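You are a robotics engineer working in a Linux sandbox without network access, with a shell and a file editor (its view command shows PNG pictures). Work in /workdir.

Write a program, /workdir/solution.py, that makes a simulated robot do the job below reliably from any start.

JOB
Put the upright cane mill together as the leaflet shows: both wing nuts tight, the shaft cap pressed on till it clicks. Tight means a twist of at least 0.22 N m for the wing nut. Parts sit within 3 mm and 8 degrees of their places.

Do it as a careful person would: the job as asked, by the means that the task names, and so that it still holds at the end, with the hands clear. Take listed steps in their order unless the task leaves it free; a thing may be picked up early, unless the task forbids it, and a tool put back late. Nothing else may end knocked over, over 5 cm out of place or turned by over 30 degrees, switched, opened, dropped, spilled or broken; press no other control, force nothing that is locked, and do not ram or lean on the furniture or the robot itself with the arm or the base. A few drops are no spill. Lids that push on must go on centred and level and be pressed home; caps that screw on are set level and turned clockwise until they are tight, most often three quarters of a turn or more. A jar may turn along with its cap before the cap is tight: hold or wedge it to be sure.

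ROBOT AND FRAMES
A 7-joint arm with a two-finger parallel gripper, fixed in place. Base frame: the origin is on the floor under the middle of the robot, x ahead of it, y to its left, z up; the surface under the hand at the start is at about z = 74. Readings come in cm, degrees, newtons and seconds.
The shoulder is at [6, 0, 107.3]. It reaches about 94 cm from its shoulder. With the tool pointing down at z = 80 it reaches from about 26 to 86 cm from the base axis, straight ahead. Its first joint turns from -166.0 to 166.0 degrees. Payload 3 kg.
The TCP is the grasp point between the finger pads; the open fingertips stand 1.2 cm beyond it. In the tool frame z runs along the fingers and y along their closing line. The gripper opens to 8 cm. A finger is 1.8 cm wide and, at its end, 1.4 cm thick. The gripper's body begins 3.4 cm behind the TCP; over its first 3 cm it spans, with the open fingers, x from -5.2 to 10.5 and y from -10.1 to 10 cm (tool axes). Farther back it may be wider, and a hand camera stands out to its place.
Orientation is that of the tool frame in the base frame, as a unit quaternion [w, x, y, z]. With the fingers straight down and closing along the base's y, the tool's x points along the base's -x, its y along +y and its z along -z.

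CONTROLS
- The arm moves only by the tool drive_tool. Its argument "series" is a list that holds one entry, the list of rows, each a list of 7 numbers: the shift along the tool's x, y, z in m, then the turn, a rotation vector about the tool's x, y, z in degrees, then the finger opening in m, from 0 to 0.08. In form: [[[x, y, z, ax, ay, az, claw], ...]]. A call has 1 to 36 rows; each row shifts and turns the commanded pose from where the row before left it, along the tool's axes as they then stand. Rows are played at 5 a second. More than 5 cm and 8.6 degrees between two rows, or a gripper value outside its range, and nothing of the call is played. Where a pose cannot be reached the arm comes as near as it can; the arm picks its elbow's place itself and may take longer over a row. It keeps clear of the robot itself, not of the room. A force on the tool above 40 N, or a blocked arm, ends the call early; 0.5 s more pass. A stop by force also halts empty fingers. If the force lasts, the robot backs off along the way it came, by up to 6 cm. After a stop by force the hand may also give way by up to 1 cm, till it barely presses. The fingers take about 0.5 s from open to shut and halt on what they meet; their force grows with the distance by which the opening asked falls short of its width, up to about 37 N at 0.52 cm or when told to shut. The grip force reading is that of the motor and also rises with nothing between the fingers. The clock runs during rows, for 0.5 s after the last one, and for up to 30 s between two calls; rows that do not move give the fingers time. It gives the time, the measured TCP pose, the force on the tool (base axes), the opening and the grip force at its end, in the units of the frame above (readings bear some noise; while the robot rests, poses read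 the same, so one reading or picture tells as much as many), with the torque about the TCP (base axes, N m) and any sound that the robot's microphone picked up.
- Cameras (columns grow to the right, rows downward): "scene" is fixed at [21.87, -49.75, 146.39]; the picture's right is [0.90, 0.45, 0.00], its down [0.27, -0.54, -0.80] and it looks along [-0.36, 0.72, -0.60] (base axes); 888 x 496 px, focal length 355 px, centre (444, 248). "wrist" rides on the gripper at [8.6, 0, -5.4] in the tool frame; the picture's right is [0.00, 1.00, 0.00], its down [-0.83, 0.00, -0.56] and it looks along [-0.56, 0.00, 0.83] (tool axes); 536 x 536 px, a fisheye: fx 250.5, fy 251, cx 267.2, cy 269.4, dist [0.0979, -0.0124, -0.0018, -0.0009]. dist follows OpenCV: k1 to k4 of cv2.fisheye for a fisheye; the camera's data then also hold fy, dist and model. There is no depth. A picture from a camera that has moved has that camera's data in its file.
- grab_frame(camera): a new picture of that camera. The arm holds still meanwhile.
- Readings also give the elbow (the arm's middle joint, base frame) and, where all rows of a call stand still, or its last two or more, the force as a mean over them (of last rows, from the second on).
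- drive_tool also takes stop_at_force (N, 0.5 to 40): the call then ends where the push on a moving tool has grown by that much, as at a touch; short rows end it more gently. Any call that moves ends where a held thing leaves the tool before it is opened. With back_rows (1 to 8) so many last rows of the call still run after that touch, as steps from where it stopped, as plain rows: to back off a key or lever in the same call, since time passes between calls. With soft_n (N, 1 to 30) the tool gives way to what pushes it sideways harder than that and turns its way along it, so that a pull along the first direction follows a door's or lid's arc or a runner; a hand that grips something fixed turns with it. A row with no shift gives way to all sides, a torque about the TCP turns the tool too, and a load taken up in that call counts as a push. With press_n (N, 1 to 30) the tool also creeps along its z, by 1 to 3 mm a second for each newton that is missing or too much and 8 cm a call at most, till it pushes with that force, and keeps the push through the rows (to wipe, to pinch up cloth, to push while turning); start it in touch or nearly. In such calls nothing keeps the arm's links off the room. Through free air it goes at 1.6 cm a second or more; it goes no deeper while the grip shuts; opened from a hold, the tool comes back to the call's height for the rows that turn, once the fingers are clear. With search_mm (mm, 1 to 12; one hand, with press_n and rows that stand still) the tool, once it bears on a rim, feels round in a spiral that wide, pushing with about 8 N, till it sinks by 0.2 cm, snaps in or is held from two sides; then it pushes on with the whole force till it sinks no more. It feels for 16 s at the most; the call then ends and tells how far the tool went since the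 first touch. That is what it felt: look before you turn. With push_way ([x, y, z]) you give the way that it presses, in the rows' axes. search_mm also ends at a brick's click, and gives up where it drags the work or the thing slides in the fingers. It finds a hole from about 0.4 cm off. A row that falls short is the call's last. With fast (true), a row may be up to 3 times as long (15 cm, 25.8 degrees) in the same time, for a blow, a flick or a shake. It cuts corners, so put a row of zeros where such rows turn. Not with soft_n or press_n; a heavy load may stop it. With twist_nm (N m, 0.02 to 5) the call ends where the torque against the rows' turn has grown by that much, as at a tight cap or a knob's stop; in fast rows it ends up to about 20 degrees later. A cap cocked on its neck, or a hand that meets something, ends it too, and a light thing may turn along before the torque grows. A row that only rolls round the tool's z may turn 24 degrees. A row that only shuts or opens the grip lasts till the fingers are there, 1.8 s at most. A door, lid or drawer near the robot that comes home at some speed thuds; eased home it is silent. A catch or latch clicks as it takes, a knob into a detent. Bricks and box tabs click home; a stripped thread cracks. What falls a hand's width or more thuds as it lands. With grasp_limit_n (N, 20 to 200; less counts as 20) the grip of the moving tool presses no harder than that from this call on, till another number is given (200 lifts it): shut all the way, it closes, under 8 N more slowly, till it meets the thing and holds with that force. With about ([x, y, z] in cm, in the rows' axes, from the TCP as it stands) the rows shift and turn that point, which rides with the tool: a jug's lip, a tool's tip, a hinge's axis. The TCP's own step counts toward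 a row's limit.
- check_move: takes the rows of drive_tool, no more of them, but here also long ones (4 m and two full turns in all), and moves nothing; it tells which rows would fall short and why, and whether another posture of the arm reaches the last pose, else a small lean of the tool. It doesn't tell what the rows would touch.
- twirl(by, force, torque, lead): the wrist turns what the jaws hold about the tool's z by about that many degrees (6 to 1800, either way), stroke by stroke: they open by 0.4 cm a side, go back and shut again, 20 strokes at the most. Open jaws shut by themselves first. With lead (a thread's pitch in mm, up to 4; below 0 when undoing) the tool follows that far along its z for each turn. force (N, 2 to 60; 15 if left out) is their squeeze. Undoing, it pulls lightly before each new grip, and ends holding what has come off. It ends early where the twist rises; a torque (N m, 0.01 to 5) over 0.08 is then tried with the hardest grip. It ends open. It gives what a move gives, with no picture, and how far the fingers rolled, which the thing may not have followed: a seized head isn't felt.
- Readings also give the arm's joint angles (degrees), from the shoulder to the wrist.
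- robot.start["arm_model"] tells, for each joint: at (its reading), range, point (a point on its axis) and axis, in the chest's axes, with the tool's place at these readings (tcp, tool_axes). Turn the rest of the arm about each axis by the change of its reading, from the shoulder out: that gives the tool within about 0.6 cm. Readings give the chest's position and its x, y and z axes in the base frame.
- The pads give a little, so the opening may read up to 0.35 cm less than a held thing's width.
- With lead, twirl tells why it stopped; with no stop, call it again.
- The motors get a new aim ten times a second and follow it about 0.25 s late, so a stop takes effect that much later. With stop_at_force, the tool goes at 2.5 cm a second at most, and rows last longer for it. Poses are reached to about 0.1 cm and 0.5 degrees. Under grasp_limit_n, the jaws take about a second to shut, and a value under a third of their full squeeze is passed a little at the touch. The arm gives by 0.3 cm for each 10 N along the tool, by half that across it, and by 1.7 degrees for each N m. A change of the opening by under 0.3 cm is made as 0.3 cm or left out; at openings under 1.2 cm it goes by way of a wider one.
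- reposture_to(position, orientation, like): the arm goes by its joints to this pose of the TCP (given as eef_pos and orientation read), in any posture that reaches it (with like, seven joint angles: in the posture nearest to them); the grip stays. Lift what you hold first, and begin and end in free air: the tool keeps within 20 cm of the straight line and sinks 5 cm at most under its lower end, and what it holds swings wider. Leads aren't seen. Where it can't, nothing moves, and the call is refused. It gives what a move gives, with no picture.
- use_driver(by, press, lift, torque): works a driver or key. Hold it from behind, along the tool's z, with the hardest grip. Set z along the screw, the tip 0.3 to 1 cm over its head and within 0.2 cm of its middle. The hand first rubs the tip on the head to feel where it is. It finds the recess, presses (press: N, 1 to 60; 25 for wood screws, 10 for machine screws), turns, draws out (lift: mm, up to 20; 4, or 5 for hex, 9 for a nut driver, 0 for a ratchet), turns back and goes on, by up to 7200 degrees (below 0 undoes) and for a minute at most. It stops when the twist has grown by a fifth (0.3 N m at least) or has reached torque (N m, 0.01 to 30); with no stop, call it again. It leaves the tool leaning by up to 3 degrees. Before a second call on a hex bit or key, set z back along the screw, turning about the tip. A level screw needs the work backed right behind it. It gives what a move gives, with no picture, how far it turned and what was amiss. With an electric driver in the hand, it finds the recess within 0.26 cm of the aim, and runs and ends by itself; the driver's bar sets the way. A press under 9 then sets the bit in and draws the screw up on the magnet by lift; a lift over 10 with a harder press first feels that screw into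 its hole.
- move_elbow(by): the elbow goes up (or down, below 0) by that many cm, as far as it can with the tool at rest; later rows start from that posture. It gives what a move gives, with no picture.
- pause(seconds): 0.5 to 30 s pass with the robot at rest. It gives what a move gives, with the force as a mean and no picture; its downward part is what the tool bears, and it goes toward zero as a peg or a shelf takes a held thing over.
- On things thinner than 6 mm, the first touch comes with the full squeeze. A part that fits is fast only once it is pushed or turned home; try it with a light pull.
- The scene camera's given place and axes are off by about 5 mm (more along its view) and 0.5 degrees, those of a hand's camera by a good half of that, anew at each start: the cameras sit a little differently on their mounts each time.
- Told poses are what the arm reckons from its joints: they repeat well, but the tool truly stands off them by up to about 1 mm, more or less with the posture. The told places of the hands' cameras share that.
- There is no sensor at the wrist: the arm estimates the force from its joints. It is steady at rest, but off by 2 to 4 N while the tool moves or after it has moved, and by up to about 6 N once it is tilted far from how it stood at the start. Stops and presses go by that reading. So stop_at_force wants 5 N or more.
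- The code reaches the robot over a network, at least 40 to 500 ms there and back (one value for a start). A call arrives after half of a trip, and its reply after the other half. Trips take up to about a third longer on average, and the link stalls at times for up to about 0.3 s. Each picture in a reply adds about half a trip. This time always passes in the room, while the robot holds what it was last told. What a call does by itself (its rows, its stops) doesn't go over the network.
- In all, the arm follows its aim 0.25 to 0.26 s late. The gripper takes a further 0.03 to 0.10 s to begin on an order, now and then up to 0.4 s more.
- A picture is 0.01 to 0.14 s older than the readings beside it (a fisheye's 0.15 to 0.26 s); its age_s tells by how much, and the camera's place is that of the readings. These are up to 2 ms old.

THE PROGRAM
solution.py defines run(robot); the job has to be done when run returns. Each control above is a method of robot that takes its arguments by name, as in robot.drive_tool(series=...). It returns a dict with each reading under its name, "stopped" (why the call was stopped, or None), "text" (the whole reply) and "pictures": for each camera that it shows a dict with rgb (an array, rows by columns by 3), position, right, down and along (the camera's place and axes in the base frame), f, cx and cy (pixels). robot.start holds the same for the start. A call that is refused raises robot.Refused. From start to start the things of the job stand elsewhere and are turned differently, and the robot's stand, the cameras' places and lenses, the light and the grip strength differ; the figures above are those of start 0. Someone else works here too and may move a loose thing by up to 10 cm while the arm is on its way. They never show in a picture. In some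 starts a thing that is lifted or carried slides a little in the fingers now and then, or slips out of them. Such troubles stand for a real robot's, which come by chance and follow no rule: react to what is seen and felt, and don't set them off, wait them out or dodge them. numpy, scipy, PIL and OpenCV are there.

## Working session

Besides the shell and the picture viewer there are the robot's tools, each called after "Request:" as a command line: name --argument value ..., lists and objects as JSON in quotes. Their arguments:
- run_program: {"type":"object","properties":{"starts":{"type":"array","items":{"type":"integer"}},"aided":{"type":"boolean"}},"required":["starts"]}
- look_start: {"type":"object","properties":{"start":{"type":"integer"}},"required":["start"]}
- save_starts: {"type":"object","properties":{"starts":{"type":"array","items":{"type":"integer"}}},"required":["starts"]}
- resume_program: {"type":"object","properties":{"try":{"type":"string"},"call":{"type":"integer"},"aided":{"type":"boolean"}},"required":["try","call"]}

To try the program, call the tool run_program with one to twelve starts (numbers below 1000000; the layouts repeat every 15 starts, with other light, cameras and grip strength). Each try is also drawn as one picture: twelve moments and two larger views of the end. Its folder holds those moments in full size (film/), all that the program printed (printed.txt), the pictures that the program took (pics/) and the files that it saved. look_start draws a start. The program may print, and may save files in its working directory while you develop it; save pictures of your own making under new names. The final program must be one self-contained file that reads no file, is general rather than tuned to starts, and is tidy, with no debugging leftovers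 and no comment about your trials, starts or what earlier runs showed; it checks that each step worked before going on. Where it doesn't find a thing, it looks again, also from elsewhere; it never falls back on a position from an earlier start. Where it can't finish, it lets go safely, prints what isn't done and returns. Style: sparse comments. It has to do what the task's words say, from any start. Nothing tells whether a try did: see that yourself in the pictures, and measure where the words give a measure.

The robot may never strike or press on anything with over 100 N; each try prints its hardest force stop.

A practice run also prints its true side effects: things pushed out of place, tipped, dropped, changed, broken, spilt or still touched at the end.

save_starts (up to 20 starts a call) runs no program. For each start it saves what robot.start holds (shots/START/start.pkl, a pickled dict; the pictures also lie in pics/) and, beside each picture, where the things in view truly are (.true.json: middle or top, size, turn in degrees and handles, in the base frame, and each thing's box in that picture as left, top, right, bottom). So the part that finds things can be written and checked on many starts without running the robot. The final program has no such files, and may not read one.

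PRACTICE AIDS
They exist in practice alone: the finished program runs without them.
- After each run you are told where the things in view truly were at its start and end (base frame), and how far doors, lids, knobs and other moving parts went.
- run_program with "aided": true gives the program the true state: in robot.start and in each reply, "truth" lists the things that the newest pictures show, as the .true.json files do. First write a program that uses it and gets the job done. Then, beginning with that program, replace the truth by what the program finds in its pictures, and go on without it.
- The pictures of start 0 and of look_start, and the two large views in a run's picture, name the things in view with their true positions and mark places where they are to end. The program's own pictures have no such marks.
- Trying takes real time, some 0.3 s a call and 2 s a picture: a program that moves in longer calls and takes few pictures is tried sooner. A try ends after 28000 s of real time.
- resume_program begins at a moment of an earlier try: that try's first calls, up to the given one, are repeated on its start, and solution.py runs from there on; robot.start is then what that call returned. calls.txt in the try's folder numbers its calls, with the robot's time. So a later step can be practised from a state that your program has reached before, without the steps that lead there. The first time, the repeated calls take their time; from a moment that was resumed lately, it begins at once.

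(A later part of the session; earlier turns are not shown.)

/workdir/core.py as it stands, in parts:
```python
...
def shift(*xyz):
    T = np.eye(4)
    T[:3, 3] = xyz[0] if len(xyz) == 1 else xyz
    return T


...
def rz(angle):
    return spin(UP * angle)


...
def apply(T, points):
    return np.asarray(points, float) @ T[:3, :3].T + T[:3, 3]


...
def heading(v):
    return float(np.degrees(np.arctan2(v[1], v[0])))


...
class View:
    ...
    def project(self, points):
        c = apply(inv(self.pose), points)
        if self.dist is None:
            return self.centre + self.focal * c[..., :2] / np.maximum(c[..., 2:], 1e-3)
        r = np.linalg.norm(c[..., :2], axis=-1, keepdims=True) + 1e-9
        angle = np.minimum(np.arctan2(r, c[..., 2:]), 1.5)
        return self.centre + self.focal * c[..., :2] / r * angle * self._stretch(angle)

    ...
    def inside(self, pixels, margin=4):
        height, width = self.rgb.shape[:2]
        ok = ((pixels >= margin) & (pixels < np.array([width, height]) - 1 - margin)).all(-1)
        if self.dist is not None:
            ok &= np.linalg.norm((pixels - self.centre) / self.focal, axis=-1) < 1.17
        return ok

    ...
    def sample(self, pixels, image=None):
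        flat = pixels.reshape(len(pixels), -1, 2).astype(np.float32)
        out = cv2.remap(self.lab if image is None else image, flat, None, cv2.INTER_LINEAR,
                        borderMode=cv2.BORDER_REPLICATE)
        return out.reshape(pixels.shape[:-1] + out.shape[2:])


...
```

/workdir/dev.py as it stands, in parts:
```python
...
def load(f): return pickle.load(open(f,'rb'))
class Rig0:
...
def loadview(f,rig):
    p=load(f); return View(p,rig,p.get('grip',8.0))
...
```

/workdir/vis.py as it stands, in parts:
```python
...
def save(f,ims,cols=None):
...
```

```bash
cd /workdir && cat src/f_plan.py src/g_grasps.py t_base.py t_skill.py t_nut.py t9.py
```

```text
# ---------------------------------------------------------------- planning

LINK_RADIUS = 8.0


class Solids:
    """Distances from many points to several convex bodies at once."""

    def __init__(self, shape):
        self.planes = np.vstack([np.c_[s.normals, s.offsets] for s in shape.solids]).astype(np.float32)
        self.ends = np.cumsum([0] + [len(s.offsets) for s in shape.solids])
        self.corners = np.vstack([s.corners for s in shape.solids])

    def distance(self, points):
        if not len(points):
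            return np.inf
        d = self.planes[:, :3] @ points.T.astype(np.float32) + self.planes[:, 3:]
        return float(min(d[a:b].max(0).min() for a, b in zip(self.ends, self.ends[1:])))


HAND_SOLIDS, FINGER_SOLIDS = Solids(HAND), Solids(FINGER)


class Obstacles:
    def __init__(self, things, table):
        self.table = table
        self.points = np.vstack([np.zeros((0, 3))] + [apply(T, shape.points) for shape, T in things])

    def near(self, T, radius=38.0):
        out = Obstacles([], self.table)
        out.points = self.points[np.linalg.norm(self.points[:, :2] - T[:2, 3], axis=1) < radius]
        return out

    def room(self, tool, opening):
        """Clearances of the hand's body and of the fingers; the fingertips may come near the table."""
        local = apply(inv(tool), self.points)
        local = local[(np.abs(local - [2.5, 0, -12]) < [12, 15, 18]).all(1)]
        body = min(HAND_SOLIDS.distance(local), apply(tool, HAND_SOLIDS.corners)[:, 2].min() - self.table)
        local[:, 1] = np.abs(local[:, 1]) - opening / 2
        fingers = FINGER_SOLIDS.distance(local[(np.abs(local - [0, 1, -1]) < [4, 5, 6]).all(1)])
        tips = min(apply(T, FINGER_SOLIDS.corners)[:, 2].min() for T in finger_poses(tool, opening)) - self.table
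        return body, fingers if tips > 0.25 else min(fingers, 3 * tips - 0.1)

    def room_for_links(self, centres):
        room = centres[:, 2].min() - self.table
        if len(self.points):
            room = min(room, np.linalg.norm(self.points[::3, None] - centres, axis=2).min())
        return room - LINK_RADIUS

    def room_for_part(self, shape, T):
        local = apply(inv(T), self.points)
        low, high = shape.points.min(0) - 3, shape.points.max(0) + 3
        local = local[((local > low) & (local < high)).all(1)]
        room = apply(T, shape.points)[:, 2].min() - self.table
        return min(room, shape.distance(local).min()) if len(local) else room


def tightness(body, fingers):
    if body < 0.25 or fingers < 0.08:
        return np.inf
    return 3 * max(0.0, 1 - body / 1.5) ** 2 + 1.5 * max(0.0, 1 - fingers / 0.6) ** 2


class Stances:
    """Rates tool poses that are come at from straight above; equal poses are rated once."""

    def __init__(self, kin, obstacles, poses, openings):
        self.kin, self.obstacles = kin, obstacles
        keys = np.c_[np.round(np.reshape(poses, (len(poses), -1)), 2) + 0.0, openings]
        _, first, self.index = np.unique(keys, axis=0, return_index=True, return_inverse=True)
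        self.poses, self.openings = np.array(poses)[first], np.array(openings)[first]
        self.angles, self.bounds = kin.solve(self.poses)
        self.rated = np.zeros(len(first), bool)

    @property
    def costs(self):
        """Exact for the rated poses, at most that for the others."""
        return self.bounds[self.index]

    def joints(self, i):
        return self.angles[self.index[i]]

    def rate(self, i):
        """Tells whether there was anything new to work out."""
        k = self.index[i]
        if self.rated[k]:
            return False
        self.rated[k] = True
        near = self.obstacles.near(self.poses[k])
        room = np.array([near.room_for_links(self.kin.links(self.angles[k])), np.inf])
        for height in (0, 1.5, 3, 5, 8, 12, 17):
            if np.isfinite(tightness(*room)):
                room = np.minimum(room, near.room(raised(self.poses[k], height), self.openings[k]))
        self.bounds[k] += tightness(*room)
        return True


def cheapest(costs, *legs):
    """The index of the cheapest choice and its cost; a leg is (stances, the stance of each choice)."""
    while True:
        total = costs + sum(stances.costs[which] for stances, which in legs)
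        i = int(np.argmin(total))
        if not np.isfinite(total[i]) or not any(stances.rate(which[i]) for stances, which in legs):
            return i, total[i]


def ladder(kin, T, joints, top):
    """Poses and joints straight up from T, drawn in toward the shoulder where the reach runs out."""
    inward = unit((kin.shoulder - T[:3, 3]) * [1, 1, 0])
    rises, pulls = np.arange(3.0, max(top - T[2, 3], 4), 3.0), (0, 0.7, 1.5, 3, 5, 8, 12)
    poses = [shift(UP * rise + inward * pull) @ T for rise in rises for pull in pulls]
    angles, strain = kin.inverse(poses, joints)
    rungs, least = [(T, joints)], 0
    for k in range(len(rises)):
        fine = [i for i in range(least, len(pulls)) if np.isfinite(strain[k * len(pulls) + i])]
        if not fine:
            break
        least = fine[0]
        rungs.append((poses[k * len(pulls) + least], angles[k * len(pulls) + least]))
    return rungs


def route(kin, obstacles, start, goal, opening, load=None, margin=2.5):
    """Tool poses that lead up, across and down again; start and goal are (pose, joints)."""
    up, down = (ladder(kin, *end, obstacles.table + 56) for end in (start, goal))
    best = (-np.inf, None)
    for height in np.arange(max(start[0][2, 3], goal[0][2, 3]), obstacles.table + 58, 3.0):
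        a, b = ([rung for rung in rungs if rung[0][2, 3] < height + 1.5] for rungs in (up, down))
        count = int(max(gap(a[-1][0], b[-1][0]) / 2.5, np.abs(a[-1][1] - b[-1][1]).max() / 6)) + 2
        joints = np.linspace(a[-1][1], b[-1][1], count)
        across = kin.forward(joints)[0]
        room = np.inf
        for T, q in zip(across, joints):
            near = obstacles.near(T)
            room = min(room, *near.room(T, opening), near.room_for_links(kin.links(q)) + 1.5)
            if load:
                room = min(room, near.room_for_part(load[0], T @ load[1]))
            if room <= best[0]:
                break
        if room > best[0]:
            best = (room, [rung[0] for rung in a] + list(across[1:-1]) + [rung[0] for rung in b[::-1]])
        if room >= margin:
            break
    if best[0] < 0.5:
        raise Trouble('no free way for the hand')
    return best[1]


# ---------------------------------------------------------------- ways to hold the parts

Grasp = collections.namedtuple('Grasp', 'tool width opening cost')
PAD = 0.91
PITCHES = (0, 10, 20, 30, 40, -10, -20, -30, -40)


def hold(at, pitch=0.0, turn=0.0):
    """A tool pose in a part's frame with the pads' middle at that point; a pitch over 0 lowers the camera's side."""
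    return shift(at) @ rz(turn) @ ry(-pitch) @ TOOL_DOWN @ shift(0, 0, -0.3)


def pad_drop(pitch):
    return PAD * (abs(np.cos(np.radians(pitch))) + abs(np.sin(np.radians(pitch))))


def pitch_cost(pitch):
    return abs(pitch) / 25


def grasps_above(floor, width, turns, pitches=PITCHES, at=(0, 0), play=1.2, cost=0.0):
    """Grasps whose pads stay above the height floor."""
    return [Grasp(hold([*at, floor + pad_drop(pitch)], pitch, turn), width, min(8.0, width + play), cost + pitch_cost(pitch))
            for pitch in pitches for turn in turns]


ROUND, FLATS = np.arange(0, 360, 15), np.arange(30, 360, 60)


def top_grasps(kind):
    """Grasps with which an upright part can go to its place."""
    if kind == 'bush':
        return grasps_above(1.55, 2.96, ROUND)
    if kind == 'gear':
        return grasps_above(1.35, 2.6, np.arange(0, 360, 30))
    if kind == 'short':
        return grasps_above(8.75, 1.55, FLATS, play=2.0)
    if kind == 'long':
        return grasps_above(12.85, 1.1, FLATS, play=2.4)
    if kind == 'cap':
        return grasps_above(0.35, 2.25, ROUND)
    if kind == 'plate':
        return [grasp for x in (0, 1, 2, 3.2, -1, -2, -3.2)
                for grasp in grasps_above(0.15, 4.64, (0, 180), at=(x, 0), cost=abs(x) / 2)]
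    if kind == 'crank':
        return grasps_above(2.0, 1.75, (0, 180), at=(6.5, 0), play=2.0)


# ---- dev harness
import pickle, base64, zlib, time
np.set_printoptions(precision=2, suppress=True, linewidth=200)
START0 = pickle.loads(zlib.decompress(base64.b64decode('@START0@')))
def P(x,y,z,yaw=0): return shift(x,y,z)@rz(yaw)
F0=P(40.97,53.66,74,-45.05)
def leaf0():
    s=Shape(0.5,1.0); s.body(np.vstack([cuboid((-21.5,21.5),(0,0.6),(0,)),cuboid((-21.5,21.5),(13.5,14),(29,)),cuboid((-21.5,21.5),(14,),(0,))])); return s
def rack0():
    s=Shape(0.5,1.0); s.body(cuboid((-12,12),(-8.5,8.5),(0,2.6))); return s
def nut0(x,y,yaw): return shift(x,y,74.7)@rz(yaw)@rx(117)@shift(0,0,-1.2)
PARTS0={**{f'bush{i}':P(x,y,74) for i,(x,y) in enumerate([(50,19.4),(54.4,37.8),(47.4,36.8),(63.4,36.5),(39.3,23.9),(61.7,48.5)])},
 'gear0':P(53.7,26,74,-114),'gear1':P(69,23,74,20),'gear2':P(79.6,32.8,74,66),'short0':P(8,56.7,74,-68),'short1':P(31.1,82.5,74,-112),'long0':P(6.5,85,74,-46),
 'plate0':P(35,37.8,74,-46),'crank0':P(5.055,71.378,76.6,-45.3),'nut0':nut0(58.9,18,-138),'nut1':nut0(46.5,64.8,-139),'cap0':P(66.9,7.7,74)}
FIXED0=[(FRAME,F0),(leaf0(),P(57.15,66.75,74,-41)),(rack0(),P(9,68,74,-45))]
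class DevArm(Arm):
    n=0
    def look(s,tag=None):
        picture = s.robot.grab_frame(camera='wrist')['pictures']['wrist']
        d=dict(picture); d['grip']=s.opening; s.n+=1
        pickle.dump(d,open(f'{tag or "v%03d"%s.n}.pkl','wb'))
        return View(picture, s, s.opening)
    def say(s,tag=''):
        print(tag,'p',s.tool[:3,3],'tilt %.1f'%(180-tilt_of(s.tool)),'F',s.force,'M',s.torque,'w',s.opening,'|',s.stopped or '')
class Dev:
    def __init__(s,robot):
        s.robot=robot; s.arm=a=DevArm(robot,START0); a.read(robot.start); a.claw=a.opening
        a.told_mount=shift(8.62,0,-5.415)@ry(-34.2)@rz(90)
        a.mount=shift(0.04,-0.19,-0.06)@spin(np.array([0.04,-0.2,-0.13]),a.told_mount[:3,3])@a.told_mount
        s.kin=a.kin; s.parts=dict(PARTS0); s.load=None
    def shape(s,name): return SHAPES[name[:-1]]
    def things(s,*skip): return FIXED0+[(s.shape(n),T) for n,T in s.parts.items() if n not in skip]
    def obst(s,*skip): return Obstacles(s.things(*skip),74.0)
    def travel(s,T,q=None,claw=None,skip=()):
        a=s.arm
        if q is None: q=s.kin.inverse([T])[0][0]
        else: q=s.kin.inverse([T],q)[0][0]
        path=route(s.kin,s.obst(*skip),(a.tool,a.joints),(T,q),max(a.opening,claw or 0),s.load)
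        ok=a.follow(path,claw=claw)
        if not ok or gap(a.tool,T)>0.5: a.say('TRAVEL'); print(a.text[:600], q)
        return ok
def plan(d,name,goals,grasps=None):
    """goals: [(pose,cost)]"""
    T=d.parts[name]; kind=name[:-1]; grasps=grasps or top_grasps(kind); ob=d.obst(name)
    picks=Stances(d.kin,ob,[T@g.tool for g in grasps],[g.opening for g in grasps])
    gi,ki=np.indices((len(grasps),len(goals))).reshape(2,-1)
    places=Stances(d.kin,ob,[goals[k][0]@grasps[g].tool for g,k in zip(gi,ki)],[grasps[g].width+0.7 for g in gi])
    own=Obstacles([(SHAPES[kind],np.eye(4))],-99)
    base=np.array([g.cost+tightness(own.room(g.tool,8)[0]+0.5,9) for g in grasps])[gi]+np.array([c for _,c in goals])[ki]
    i,cost=cheapest(base,(picks,gi),(places,np.arange(len(gi))))
    g=grasps[gi[i]]; G=goals[ki[i]][0]
    L=inv(F0)@G@g.tool
    print(name,'cost %.2f'%cost,'tilt %.0f'%(180-tilt_of(g.tool)),'at',g.tool[:3,3],'cam dir in frame %.0f'%heading(L[:3,0]),'room',np.round(ob.room(G@g.tool,g.width+.7),2),picks.joints(gi[i]).round(),places.joints(i).round())
    if not np.isfinite(cost): raise Trouble('no plan')
    return g,G,picks.joints(gi[i]),places.joints(i)
def spins(T,turns,cost=0): return [(T@rz(t),cost) for t in turns]
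ROUNDK=('bush','cap')
def pick(d,name,g,q):
    a=d.arm; S=d.shape(name); T=d.parts[name]; kind=name[:-1]
    fr=SLIDE if kind in ROUNDK else FLAT
    top=apply(T,S.points)[:,2].max()
    G=T@g.tool; up=max(4,top+2.5-G[2,3])
    d.travel(raised(G,up),q,claw=g.opening)
    v=a.look(name+'_h0'); T1,sh=fit(S,T,[v],fr,reaches=(8,5,3,2,1.5),blockers=d.things(name)[:1])
    G=T1@g.tool; a.line(raised(G,up),2); a.line(raised(G,1.2),2,rest=1)
    v2=a.look(name+'_h1'); T2,sh2=fit(S,T1,[v,v2],fr)
    print(' fit',(T1-T)[:3,3],'%.1f %.2f'%(wrap(yaw_of(T1)-yaw_of(T)),sh),(T2-T)[:3,3],'%.1f %.2f'%(wrap(yaw_of(T2)-yaw_of(T)),sh2))
    G=T2@g.tool; a.settle(raised(G,1.2),0.05); a.line(G,1,stop_at_force=8); f0=a.force.copy()
    a.grip(0); a.say(' grip'); H=inv(a.tool)@T2; H[1,3]=inv(g.tool)[1,3]
    a.line(raised(a.tool,4),2,rest=1); a.say(' up')
    del d.parts[name]; d.load=(S,H)
    return H
def inhand(d,S,H,v,kind,blockers=()):
    a=d.arm
    N,sh=fit(S,v.tool@H,[v],(0.4,0.1,0.3,0.05,0.5,0.3 if kind not in ROUNDK else 0.001),axes=v.tool,pivot=inv(H)[:3,3],blockers=blockers)
    H2=inv(v.tool)@N; print(' in hand',H2[:3,3]-H[:3,3],rotvec(H2@inv(H)),'%.2f'%sh)
    return H2
def place(d,name,H,goal,q,entry,g,force=8,release=True,extra=0.1):
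    a=d.arm; S=d.shape(name); kind=name[:-1]
    T=raised(goal,entry+1.5)@inv(H)
    d.travel(T,q); a.settle(T,0.1); a.line(a.tool,rest=0)
    v=a.look(name+'_p0')
    others=[(d.shape(n),P) for n,P in d.parts.items() if flat_gap(P,F0)<13 and P[2,3]>76]
    H=inhand(d,S,H,v,kind)
    F,sh=fit(FRAME,F0,[v],(0.4,0.4,0.2,0,0,0.03),blockers=[(S,v.tool@H)]+others); goal2=F@inv(F0)@goal
    print(' frame',goal2[:3,3]-goal[:3,3],'%.2f'%sh)
    T=goal2@inv(H)
    a.line(raised(T,entry+0.3),1); a.settle(raised(T,entry+0.3)); a.say(' above'); print('   off',(a.tool@H)[:3,3]-goal2[:3,3])
    a.line(raised(T,-extra),0.5,stop_at_force=force); a.say(' down'); print('   off',(a.tool@H)[:3,3]-goal2[:3,3], a.text[a.text.find('sound'):][:80] if 'sound' in a.text else '')
    a.look(name+'_p1')
    if release:
        a.grip(g.width+0.7); a.say(' open'); a.line(raised(a.tool,entry+2),2,rest=1); a.look(name+'_p2')
        d.parts[name]=goal; d.load=None
    return H,goal2
SEAT={'bush0':(0,4.2),'bush1':(-5.1,4.2),'bush2':(5.1,4.2),'long0':(0,4.4),'short0':(-5.1,4.4),'short1':(5.1,4.4),'gear0':(0,12.4),'gear1':(-5.1,12.4),'gear2':(5.1,12.4),'plate0':(0,14.8),
 'bush3':(0,14.8),'bush4':(-5.1,14.8),'bush5':(5.1,14.8),'nut0':(11.5,16.2),'nut1':(-11.5,16.2),'crank0':(0,17.0),'cap0':(0,20.4)}
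def seat(n): return F0@shift(SEAT[n][0],0,SEAT[n][1])
def done(d,upto):
    for n in SEAT:
        if n==upto: break
        d.parts[n]=seat(n)
def step(d,name,turns,entry,**k):
    g,goal,q0,q1=plan(d,name,spins(seat(name),turns))
    H=pick(d,name,g,q0)
    return place(d,name,H,goal,q1,entry,g,**k)
def nutgrasp(N,pitch=38):
    back=unit(N[:3,2]*[1,1,0]); at=apply(N,[0,0,1.78])
    G=hold([*at[:2],0],-pitch,heading(back))
    low=min(apply(T,FINGER_SOLIDS.corners)[:,2].min() for T in finger_poses(G,5))
    corner=apply(G,[-0.92,0,1.22])
    return shift(at[0]-corner[0],at[1]-corner[1],74.1-low)@G
def green_az(v,sh):
    rgb=cv2.GaussianBlur(v.rgb,(0,0),1).astype(float)+4
    m=(rgb[...,1]>1.4*rgb[...,0])&(rgb[...,1]>1.12*rgb[...,2])&(rgb[...,1]<130)
    m=ndimage.binary_opening(m,iterations=2)
    p=v.on_level(np.argwhere(m)[:,::-1],77)-sh
    p=p[np.hypot(p[:,0],p[:,1])<85]
    return heading(np.median(p,0)),len(p)
def run(robot):
    a=DevArm(robot,robot.start); a.told_mount=a.mount=shift(8.62,0,-5.415)@ry(-34.2)@rz(90)
    sh=a.kin.shoulder*[1,1,0]
    az,n=green_az(View(robot.start['pictures']['wrist'],a),sh)
    offs=[-44,-22,0,22,44]
    if wrap(heading(a.tool[:3,3]-sh)-az)>0: offs=offs[::-1]
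    for o in offs:
        T=shift(sh+toward(az+o)*62+UP*108)@rz(az+o)@TOOL_DOWN
        q=a.kin.inverse([T])[0][0]
        a.follow(list(a.kin.forward(np.linspace(a.joints,q,12))[0])+[T]); a.look(f's{o}')
    for k,(turn,r,z,pitch) in enumerate([(90,55,106,0),(-90,55,106,0),(0,50,104,10)]):
        T=shift(sh+toward(az)*r+UP*z)@rz(az+turn)@ry(-pitch)@TOOL_DOWN
        q=a.kin.inverse([T])[0][0]
        a.follow(list(a.kin.forward(np.linspace(a.joints,q,12))[0])+[T]); a.look(f'c{k}')
    print(round(az),n)
```

```bash
cd /workdir && cat dev.py vis.py tab.py t7.py t8.py; ls runs/023_start0 runs/023_start0/pics; cat shots/0/pics/*wrist.true.json | head -c 2500
```

```text
from core import *
import pickle, glob, json
from vis import save, gam
np.set_printoptions(precision=3,suppress=True,linewidth=200)
def load(f): return pickle.load(open(f,'rb'))
class Rig0:
    def __init__(s):
        s.told_mount=shift(8.62,0,-5.415)@ry(-34.2)@rz(90); s.mount=s.told_mount.copy()
def loadview(f,rig):
    p=load(f); return View(p,rig,p.get('grip',8.0))
def overlay(view,items,size=400,centre=None,half=None,g=.6,blockers=()):
    pts=[view.project(visible_edges(s,T,view,blockers)[0]) for s,T in items]; pts=np.vstack(pts) if pts else np.zeros((0,2))
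    if centre is None:
        if not len(pts): return np.zeros((size,size,3),np.uint8)
        lo,hi=pts.min(0),pts.max(0); c=(lo+hi)/2; half=half or (hi-lo).max()/2+8
    else: c=np.array(centre) if len(centre)==2 else view.project(np.array(centre))
    k=size/2/half
    M=np.array([[k,0,size/2-k*c[0]],[0,k,size/2-k*c[1]]])
    im=cv2.warpAffine(gam(view.rgb,g),M,(size,size),flags=cv2.INTER_CUBIC)
    for p in pts@M[:,:2].T+M[:,2]: cv2.circle(im,(int(p[0]*16),int(p[1]*16)),12,(255,0,255),-1,cv2.LINE_AA,4)
    return im
def tagfit(shape,obs,reach=3,centre=False,blockers=()):
    """obs: list of (view,T)"""
    acc={}
    for v,T in obs:
        P,Tn,tags=visible_edges(shape,T,v,blockers)
        if not len(P): continue
        m,g,w=match_edges(v,P,Tn,reach)
        Pl=apply(inv(T),P); tl=Tn@T[:3,:3]; gl=g@T[:3,:3]; eye=apply(inv(T),v.eye)
        for t in set(tags):
            k=tags==t
            if t.endswith('wall') or t.endswith('side'):
                o=unit(np.cross(Pl[k]-eye,tl[k]))
                at=[c[0] for c in shape.cones if c[5]+' wall'==t]; at=at[0] if at else np.zeros(3)
                o*=np.sign(((Pl[k]-at)*o*[1,1,0]).sum(1))[:,None]
            else: o=unit(np.cross(tl[k],UP))
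            acc.setdefault(t,[]).append((np.c_[(gl[k]*o).sum(1),gl[k][:,2],gl[k][:,:2]*centre],m[k],w[k]))
    for t in sorted(acc):
        A,m,w=(np.concatenate(c) for c in zip(*acc[t])); x=np.zeros(4)
        if t.endswith('wall') or t.endswith('side'): A[:,1]=0
        for _ in range(15):
            ww=w/(1+((m-A@x)/.5)**2); x=np.linalg.solve((A.T*ww)@A+np.eye(4)*5,(A.T*ww)@m)
        print(f'{t:16s} n={len(m):4d} dr={x[0]:+.3f} dz={x[1]:+.3f}'+(f' dx={x[2]:+.3f} dy={x[3]:+.3f}' if centre else '')+f' share {np.mean(w*np.exp(-(m-A@x)**2)):.2f} w {w.mean():.2f}')
def mounterr(rig):
    return np.r_[rig.mount[:3,3]-rig.told_mount[:3,3],rotvec(rig.mount@inv(rig.told_mount))]
def rig0():
    rig=Rig0(); rig.mount=shift(0.04,-0.19,-0.06)@spin(np.array([0.04,-0.2,-0.13]),rig.told_mount[:3,3])@rig.told_mount; return rig
def crops(run,tags,c=(267,350),half=100,size=400,cols=3,g=.8,out='v/a.png'):
    d=glob.glob(f'runs/{run:03d}_*')[0]; ims=[]
    for t in tags:
        im=load(f'{d}/{t}.pkl')['rgb']; k=size/2/half
        im=cv2.warpAffine(gam(im,g),np.array([[k,0,size/2-k*c[0]],[0,k,size/2-k*c[1]]]),(size,size),flags=cv2.INTER_CUBIC)
        cv2.putText(im,t,(4,16),0,.55,(255,255,0),1); ims.append(im)
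    save(out,ims,cols)
import numpy as np, cv2, pickle
def load(f): return pickle.load(open(f,'rb'))
def proj(pic,P):
    P=np.asarray(P,float); M=np.array([pic['right'],pic['down'],pic['along']])
    c=(P-pic['position'])@M.T
    if pic.get('model')!='fisheye':
        return np.stack([pic['cx']+pic['f']*c[...,0]/c[...,2],pic['cy']+pic['f']*c[...,1]/c[...,2]],-1)
    r=np.hypot(c[...,0],c[...,1])+1e-12; th=np.arctan2(r,c[...,2]); k=pic['dist']; t2=th*th
    d=th*(1+t2*(k[0]+t2*(k[1]+t2*(k[2]+t2*k[3]))))
    return np.stack([pic['cx']+pic['f']*d*c[...,0]/r,pic['cy']+pic['fy']*d*c[...,1]/r],-1)
def ray(pic,uv):
    uv=np.asarray(uv,float); M=np.array([pic['right'],pic['down'],pic['along']])
    x=(uv[...,0]-pic['cx'])/pic['f']; y=(uv[...,1]-pic['cy'])/pic.get('fy',pic['f'])
    if pic.get('model')!='fisheye':
        c=np.stack([x,y,np.ones_like(x)],-1); c/=np.linalg.norm(c,axis=-1,keepdims=True); return c@M
    d=np.hypot(x,y)+1e-12; th=d.copy(); k=pic['dist']
    for _ in range(12):
        t2=th*th; th=d/(1+t2*(k[0]+t2*(k[1]+t2*(k[2]+t2*k[3]))))
    return np.stack([np.sin(th)*x/d,np.sin(th)*y/d,np.cos(th)],-1)@M
def plane(pic,c,u,v,w,h,s):
    a=(np.arange(int(w*s))+.5)/s-w/2; b=(np.arange(int(h*s))+.5)/s-h/2
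    P=np.array(c)+a[None,:,None]*np.array(u)+b[:,None,None]*np.array(v)
    m=proj(pic,P).astype(np.float32)
    return cv2.remap(np.ascontiguousarray(pic['rgb']),m[...,0],m[...,1],cv2.INTER_CUBIC)
def facing(pic,c,w,h,s):
    d=np.array(c)-pic['position']; d/=np.linalg.norm(d)
    u=np.cross(d,[0,0,1.]); u/=np.linalg.norm(u); v=np.cross(d,u)
    return plane(pic,c,u,v,w,h,s)
def upright(pic,c,w,h,s):
    d=np.array(c)-pic['position']; u=np.cross(d,[0,0,1.]); u/=np.linalg.norm(u)
    return plane(pic,c,u,[0,0,-1.],w,h,s)
def top(pic,c,w,h,s,yaw=0):
    a=np.radians(yaw); return plane(pic,c,[np.cos(a),np.sin(a),0],[np.sin(a),-np.cos(a),0],w,h,s)
def grid(im,s,step=1,x0=None,y0=None):
    im=im.copy(); H,W=im.shape[:2]; o=im.copy()
    x0=W/2 if x0 is None else x0; y0=H/2 if y0 is None else y0
    for k in range(-100,100):
        x=int(round(x0+k*step*s-.5)); y=int(round(y0+k*step*s-.5)); col=(255,0,0) if k==0 else (0,200,255)
        if 0<=x<W: o[:,x]=col
        if 0<=y<H: o[y,:]=col
    return cv2.addWeighted(im,.65,o,.35,0)
def gam(im,g=.6): return (255*(im/255.)**g).astype(np.uint8)
def save(f,ims,cols=None):
    if not isinstance(ims,list): ims=[ims]
    cols=cols or len(ims); H=max(i.shape[0] for i in ims); W=max(i.shape[1] for i in ims)
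    rows=-(-len(ims)//cols); M=np.zeros((rows*H,cols*W,3),np.uint8)
    for k,i in enumerate(ims):
        if i.ndim==2: i=np.dstack([i]*3)
        M[k//cols*H:k//cols*H+i.shape[0],k%cols*W:k%cols*W+i.shape[1]]=i
    cv2.imwrite(f,M[...,::-1])
import json,pickle,numpy as np
for s in range(15):
    d=pickle.load(open(f'shots/{s}/start.pkl','rb'))
    print('=== start',s,d['eef_pos'],d['orientation'],'scene',d['pictures']['scene']['position'],d['pictures']['scene']['f'],'shoulder',d['arm_model']['point'][0],d['chest position'])
    seen={}
    for c in ('scene','wrist'):
        for t in json.load(open(f'shots/{s}/pics/000_{c}.true.json'))['things']:
            seen[(t['name'],tuple(t['centre']))]=t
    for k in sorted(seen):
        t=seen[k]
        print('  ',t['name'],t['centre'],t['size'],t['yaw'],t['tilt'],t['foot_top_z'],'r=%.0f'%np.hypot(t['centre'][0]-6,t['centre'][1]), {a:b for a,b in t.items() if a not in('name','centre','size','yaw','tilt','foot_top_z','box')} or '')
def run(robot):
    d=Dev(robot); a=d.arm
    def rows(R,**k):
        r=robot.drive_tool(series=[R],**k); a.read(r); return r
    known=('t:','eef','orient','contact','mean','torque','grip_w','finger','joint','elbow','chest')
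    def snd(): return [l[:70] for l in a.text.split('\n') if not l.startswith(known)]
    y0=yaw_of(a.tool); S=SHAPES['nut']; N=P(49.1,45.55,90.22,-105.8)
    def rep(k,r): print(k,'w',a.opening,'turned %.1f'%(-wrap(yaw_of(a.tool)-y0+90)+90),a.force,a.torque[2],r['finger_force'],snd() or '',end=' ')
    def nut(tag):
        v=a.look(tag); res=[fit(S,shift(49.1,45.55,90.22)@rz(y),[v],(0.1,0.1,0.1,0,0,1),reaches=(4,2,1.5)) for y in range(-220,-95,10)]
        N,sh=max(res,key=lambda r:r[1]); print('nut %.1f %.2f'%(yaw_of(N),sh))
    rows([[0,0,0,0,0,19,0.056]]*5+[[0,0,(a.tool[2,3]-92.0)/100,0,0,0,0.056]]+[[0,0,0,0,0,0,0]])
    for k in range(24):
        r=rows([[0,0,0,0,0,3,0]]*2); rep(95+6*k+6,r)
        if k%3==2: nut(f'b{k}')
        else: print()
def run(robot):
    d=Dev(robot); a=d.arm; done(d,'nut1')
    known=('t:','eef','orient','contact','mean','torque','grip_w','finger','joint','elbow','chest')
    def snd(): return [l[:90] for l in a.text.split('\n') if not l.startswith(known)]
    a.grip(5); a.line(raised(a.tool,6))
    step(d,'crank0',(0,),4.7,force=15)
    g,goal,q0,q1=plan(d,'cap0',spins(seat('cap0'),ROUND))
    H=pick(d,'cap0',g,q0)
    H,goal=place(d,'cap0',H,raised(goal,0.9),q1,0.4,g,release=False,force=10)
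    for k in range(12):
        a.line(raised(a.tool,-0.15),0.5); print('%.2f'%((a.tool@H)[2,3]-74),a.force,a.opening,snd())
    a.look('c0'); a.grip(4); a.line(raised(a.tool,3),rest=1); a.look('c1')
runs/023_start0:
c0.pkl
c1.pkl
c2.pkl
calls.txt
film
film.png
pics
printed.txt
s-22.pkl
s-44.pkl
s0.pkl
s22.pkl
s44.pkl
solution.py

runs/023_start0/pics:
000_scene.json
000_scene.png
000_wrist.json
000_wrist.png
002_wrist.json
002_wrist.png
005_wrist.json
005_wrist.png
007_wrist.json
007_wrist.png
010_wrist.json
010_wrist.png
012_wrist.json
012_wrist.png
015_wrist.json
015_wrist.png
018_wrist.json
018_wrist.png
020_wrist.json
020_wrist.png
{"time_s": 0.0, "things": [{"name": "bronze bush", "centre": [50.0, 19.4, 75.1], "size": [3.0, 3.0, 2.2], "yaw": 155.0, "tilt": 0, "foot_top_z": [74.0, 76.2], "box": [233, 219, 249, 237]}, {"name": "bronze bush", "centre": [54.4, 37.8, 75.1], "size": [3.0, 3.0, 2.2], "yaw": -163.0, "tilt": 0, "foot_top_z": [74.0, 76.2], "box": [331, 241, 347, 258]}, {"name": "bronze bush", "centre": [47.4, 36.8, 75.1], "size": [3.0, 3.0, 2.2], "yaw": 148.0, "tilt": 0, "foot_top_z": [74.0, 76.2], "box": [330, 206, 347, 225]}, {"name": "bronze bush", "centre": [63.4, 36.5, 75.1], "size": [3.0, 3.0, 2.2], "yaw": -157.0, "tilt": 0, "foot_top_z": [74.0, 76.2], "box": [318, 279, 333, 294]}, {"name": "bronze bush", "centre": [39.3, 23.9, 75.1], "size": [3.0, 3.0, 2.2], "yaw": 60.0, "tilt": 0, "foot_top_z": [74.0, 76.2], "box": [257, 158, 275, 178]}, {"name": "bronze bush", "centre": [61.7, 48.5, 75.1], "size": [3.0, 3.0, 2.2], "yaw": -165.0, "tilt": 0, "foot_top_z": [74.0, 76.2], "box": [374, 273, 388, 288]}, {"name": "short roller", "centre": [8.0, 56.7, 80.5], "size": [4.9, 4.9, 13.1], "yaw": -68.0, "tilt": 0, "foot_top_z": [74.0, 87.1], "box": [452, -8, 515,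 41]}, {"name": "black gear", "centre": [79.6, 32.8, 75.1], "size": [5.7, 5.6, 2.2], "yaw": 66.0, "tilt": 0, "foot_top_z": [74.0, 76.2], "box": [289, 326, 313, 343]}, {"name": "long drive roller", "centre": [6.5, 85.0, 82.6], "size": [4.9, 4.9, 17.2], "yaw": -46.0, "tilt": 0, "foot_top_z": [74.0, 91.2]}, {"name": "black gear", "centre": [53.7, 26.0, 75.1], "size": [5.7, 5.6, 2.2], "yaw": -114.0, "tilt": 0, "foot_top_z": [74.0, 76.2], "box": [261, 229, 292, 257]}, {"name": "short roller", "centre": [31.1, 82.5, 80.5], "size": [4.9, 4.9, 13.1], "yaw": -112.0, "tilt": 0, "foot_top_z": [74.0, 87.1], "box": [530, 144, 573, 188]}, {"name": "black gear", "centre": [69.0, 23.0, 75.1], "size": [5.7, 5.6, 2.2], "yaw": 20.0, "tilt": 0, "foot_top_z": [74.0, 76.2], "box": [249, 292, 274, 315]}, {"name": "green bridge plate", "centre": [35.0, 37.8, 74.7], "size": [27.0, 4.6, 1.4], "yaw": -46.0, "tilt": 0, "foot_top_z": [74.0, 75.4], "box": [283, 73, 435, 209]}, {"name": "red crank", "centre": [10.2, 66.2, 81.4], "size": [17.2, 2.7, 9.6], "yaw": -45.0, "tilt": 0, "foot_top_z": [76.6, 86.2], "box": [474, 10, 543, 83]}, {"name": "wing nut", "centre": [46.5, 64.8, 74.7], "size": [4.4, 1.9, 2.4], "yaw": -139.0, "tilt": 117, "foot_top_z": [73.3, 76.1], "box": [456, 207, 469, 226]}, {"name": "wing nut", "centre": [58.9, 18.0, 74.7], "size": [4.
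```

```bash
cd /workdir && cat > sv.py <<'E'
from dev import *
TAGS=['s-44','s-22','s0','s22','s44','c0','c1','c2']
def sdir(n): return (glob.glob(f'runs/023_start{n}')+glob.glob(f'runs/024_start{n}'))[0]
def sviews(n,rig=None,tags=TAGS):
    rig=rig or Rig0(); return rig,[loadview(f'{sdir(n)}/{t}.pkl',rig) for t in tags]
def truth(n):
    seen={}
    for c in ('scene','wrist'):
        for t in json.load(open(f'shots/{n}/pics/000_{c}.true.json'))['things']: seen[(t['name'],tuple(t['centre']))]=t
    return list(seen.values())
E
python3 -c "
from sv import *
r,v=sviews(0); save('v/a.png',[x.rgb for x in v[:6]],3)
for n in range(15):
    import collections
    print(n,dict(collections.Counter(t['name'] for t in truth(n))))
"
```

```text
0 {'bronze bush': 6, 'short roller': 2, 'black gear': 3, 'long drive roller': 1, 'green bridge plate': 1, 'red crank': 1, 'wing nut': 2}
1 {'bronze bush': 6, 'short roller': 2, 'black gear': 3, 'long drive roller': 1, 'green bridge plate': 1, 'red crank': 1, 'wing nut': 2}
2 {'bronze bush': 6, 'short roller': 2, 'black gear': 3, 'long drive roller': 1, 'green bridge plate': 1, 'red crank': 1, 'wing nut': 2}
3 {'bronze bush': 6, 'short roller': 2, 'black gear': 3, 'long drive roller': 1, 'green bridge plate': 1, 'red crank': 1, 'wing nut': 2}
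4 {'bronze bush': 6, 'short roller': 2, 'black gear': 3, 'long drive roller': 1, 'green bridge plate': 1, 'red crank': 1, 'wing nut': 2}
5 {'bronze bush': 6, 'short roller': 2, 'black gear': 3, 'long drive roller': 1, 'green bridge plate': 1, 'red crank': 1, 'wing nut': 2}
6 {'bronze bush': 6, 'short roller': 2, 'black gear': 3, 'long drive roller': 1, 'green bridge plate': 1, 'red crank': 1, 'wing nut': 2}
7 {'bronze bush': 6, 'short roller': 2, 'black gear': 3, 'long drive roller': 1, 'green bridge plate': 1, 'red crank': 1, 'wing nut': 2}
8 {'bronze bush': 6, 'short roller': 2, 'black gear': 3, 'long drive roller': 1, 'green bridge plate': 1, 'red crank': 1, 'wing nut': 2}
9 {'bronze bush': 6, 'short roller': 2, 'black gear': 3, 'long drive roller': 1, 'green bridge plate': 1, 'red crank': 1, 'wing nut': 2}
10 {'bronze bush': 6, 'short roller': 2, 'black gear': 3, 'long drive roller': 1, 'green bridge plate': 1, 'red crank': 1, 'wing nut': 2}
11 {'bronze bush': 6, 'short roller': 2, 'black gear': 3, 'long drive roller': 1, 'green bridge plate': 1, 'red crank': 1, 'wing nut': 2}
12 {'bronze bush': 6, 'short roller': 2, 'black gear': 3, 'long drive roller': 1, 'green bridge plate': 1, 'red crank': 1, 'wing nut': 2}
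13 {'bronze bush': 6, 'short roller': 2, 'black gear': 3, 'long drive roller': 1, 'green bridge plate': 1, 'red crank': 1, 'wing nut': 2}
14 {'bronze bush': 6, 'short roller': 2, 'black gear': 3, 'long drive roller': 1, 'green bridge plate': 1, 'red crank': 1, 'wing nut': 2}
```

View /workdir/v/a.png

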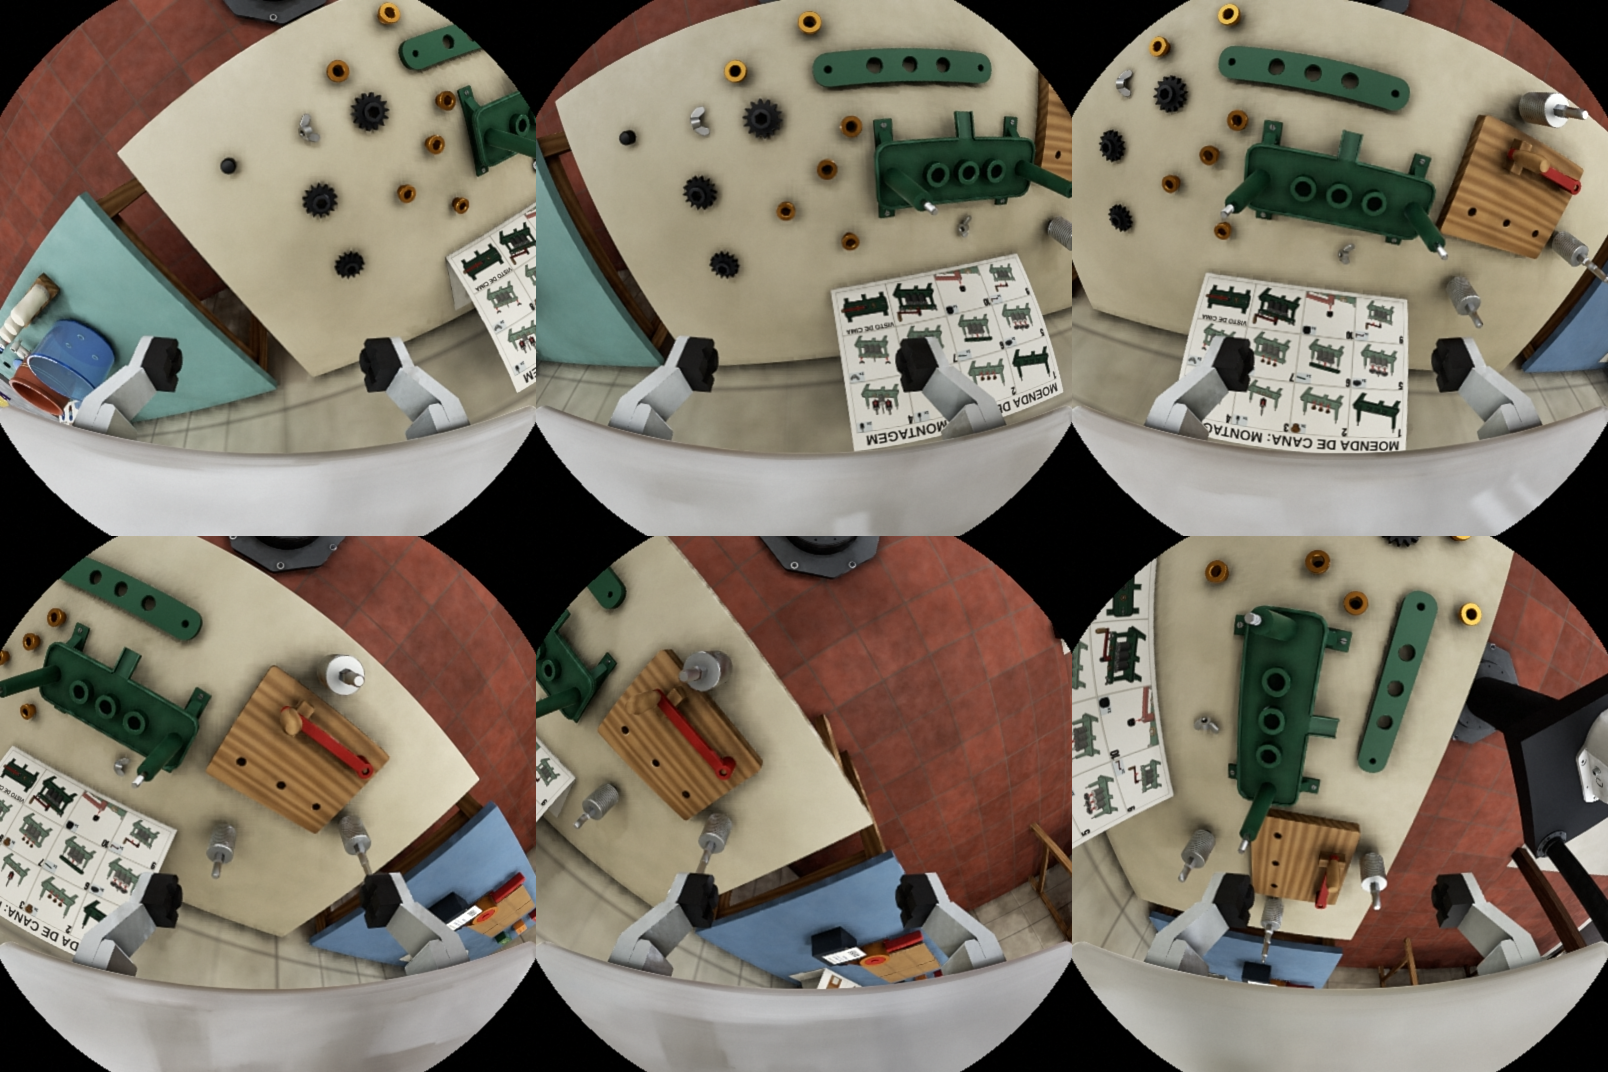

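```bash
cd /workdir && cat > e2.py <<'E'
from sv import *
import sys
def mosaic(n,z=74,s=4.0):
    rig,vs=sviews(n)
    c=np.mean([v.eye for v in vs],0); az=heading(c-[6,0,0])
    B=shift(6,0,0)@rz(az)
    u=np.arange(-75,75,1/s); w=np.arange(105,10,-1/s)
    P=apply(B,np.stack(np.broadcast_arrays(w[:,None],-u[None,:],z),-1).reshape(-1,3))
    best=np.full(len(P),1e9); out=np.zeros((len(P),3),np.uint8)
    for v in vs:
        px=v.project(P); ok=v.inside(px)&(px[:,1]<335)
        d=np.where(ok,np.linalg.norm(P-v.eye,axis=1),1e9)
        k=d<best; best[k]=d[k]
        out[k]=v.sample(px.reshape(len(w),len(u),2),v.rgb).reshape(-1,3)[k]
    im=out.reshape(len(w),len(u),3).copy(); cv2.putText(im,str(n),(5,25),0,.8,(255,255,0),2)
    return im
ns=[int(a) for a in sys.argv[1:]]
save('v/a.png',[mosaic(n) for n in ns],3)
E
python3 e2.py 1 2 3 4 5 6 7 8 9; cp v/a.png v/b.png; python3 e2.py 10 11 12 13 14 0
```

```text
Traceback (most recent call last):
  File "/workdir/e2.py", line 18, in <module>
    save('v/a.png',[mosaic(n) for n in ns],3)
                    ~~~~~~^^^
  File "/workdir/e2.py", line 4, in mosaic
    rig,vs=sviews(n)
           ~~~~~~^^^
  File "/workdir/sv.py", line 5, in sviews
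    rig=rig or Rig0(); return rig,[loadview(f'{sdir(n)}/{t}.pkl',rig) for t in tags]
                                   ~~~~~~~~^^^^^^^^^^^^^^^^^^^^^^^^^^
  File "/workdir/dev.py", line 10, in loadview
    p=load(f); return View(p,rig,p.get('grip',8.0))
  File "/workdir/dev.py", line 5, in load
    def load(f): return pickle.load(open(f,'rb'))
                                    ~~~~^^^^^^^^
FileNotFoundError: [Errno 2] No such file or directory: 'runs/023_start3/s-44.pkl'
```

View /workdir/v/b.png

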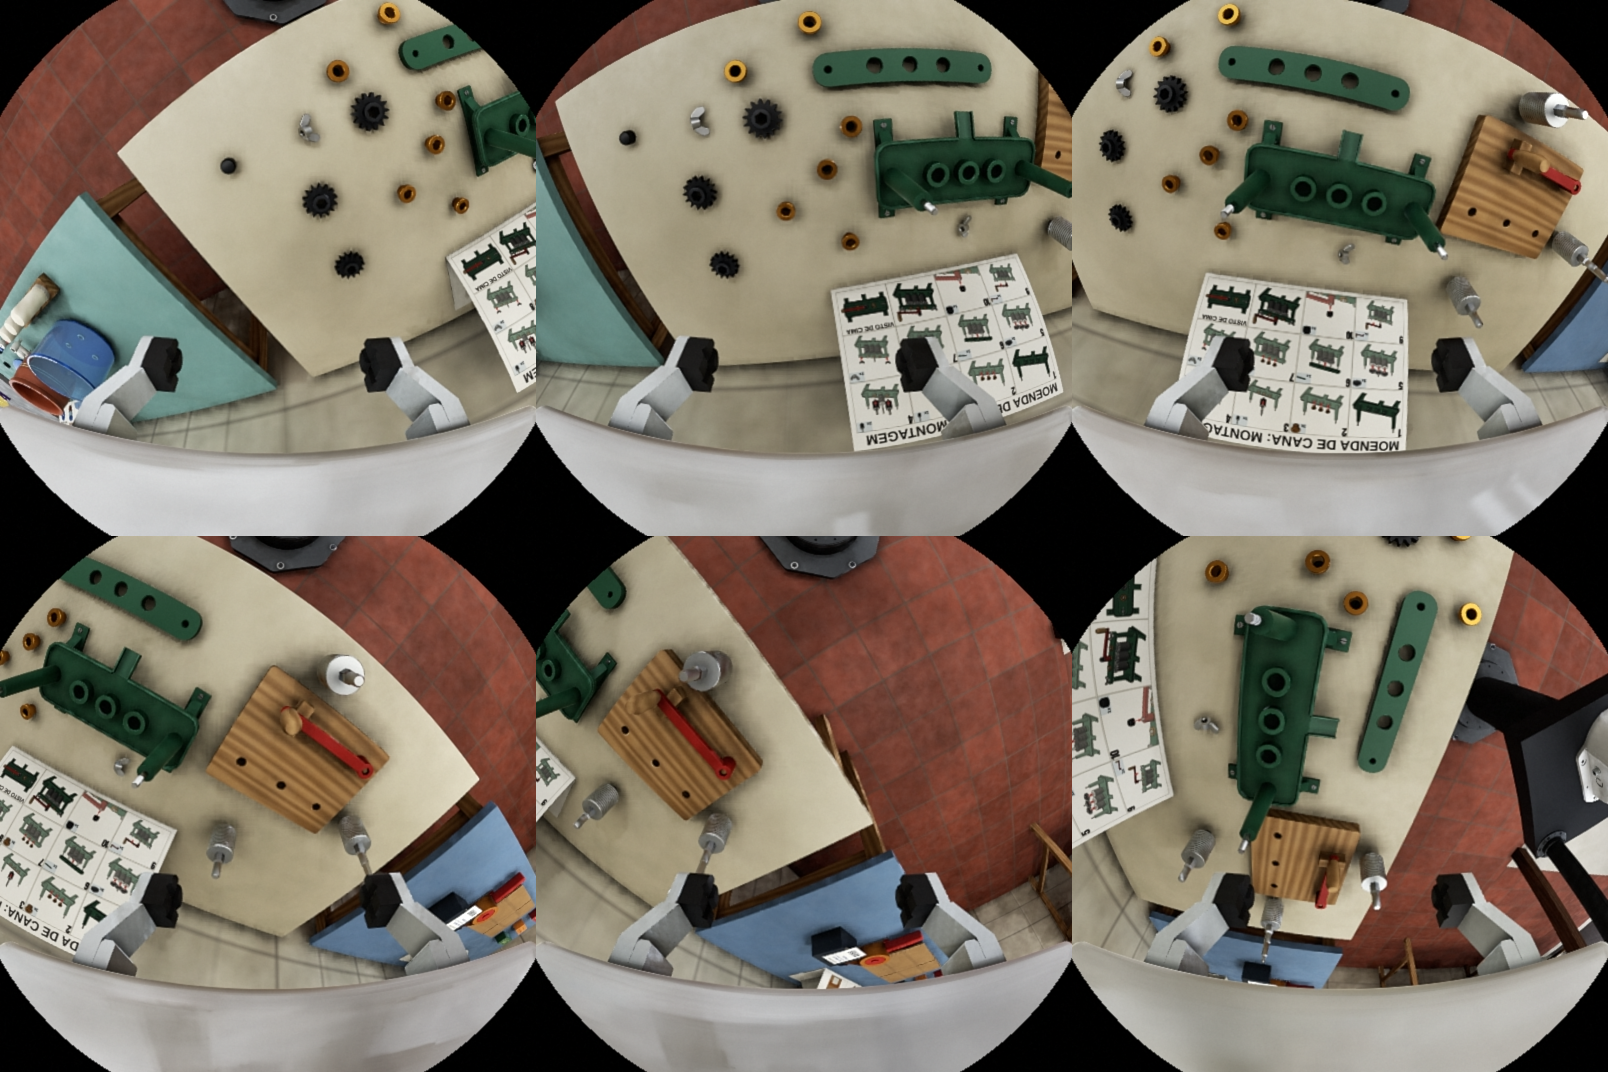

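View /workdir/v/a.png

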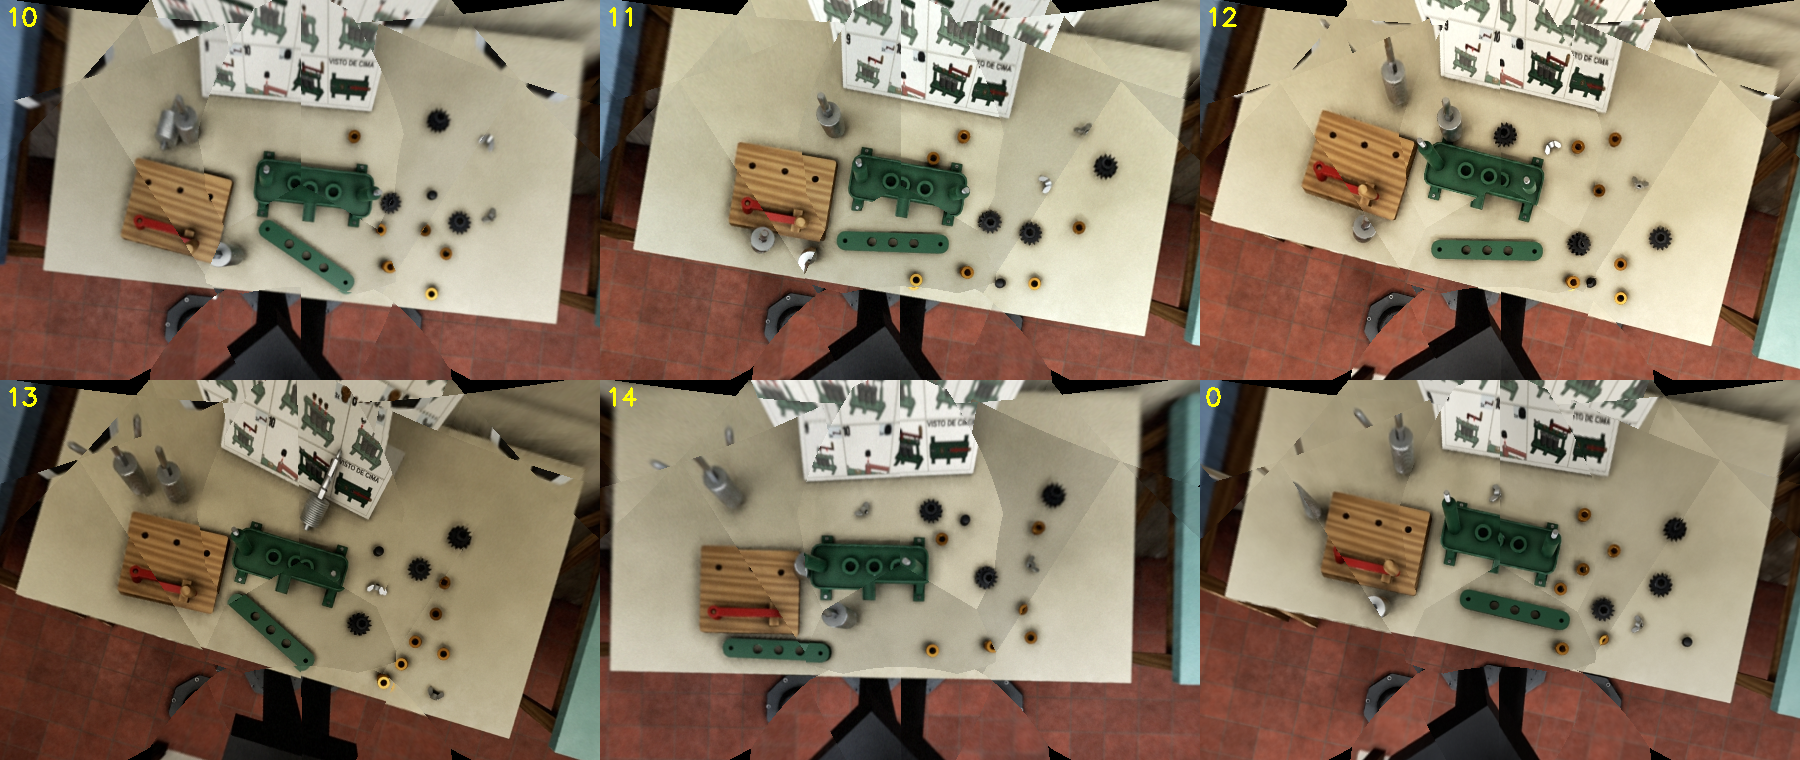

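```bash
cd /workdir && sed -i "s#(glob.glob(f'runs/023_start{n}')+glob.glob(f'runs/024_start{n}'))\[0\]#(glob.glob(f'runs/024_start{n}')+glob.glob(f'runs/023_start{n}'))[0]#" sv.py && python3 e2.py 1 2 3 4 5 6 7 8 9
```

```text
(no output)
```

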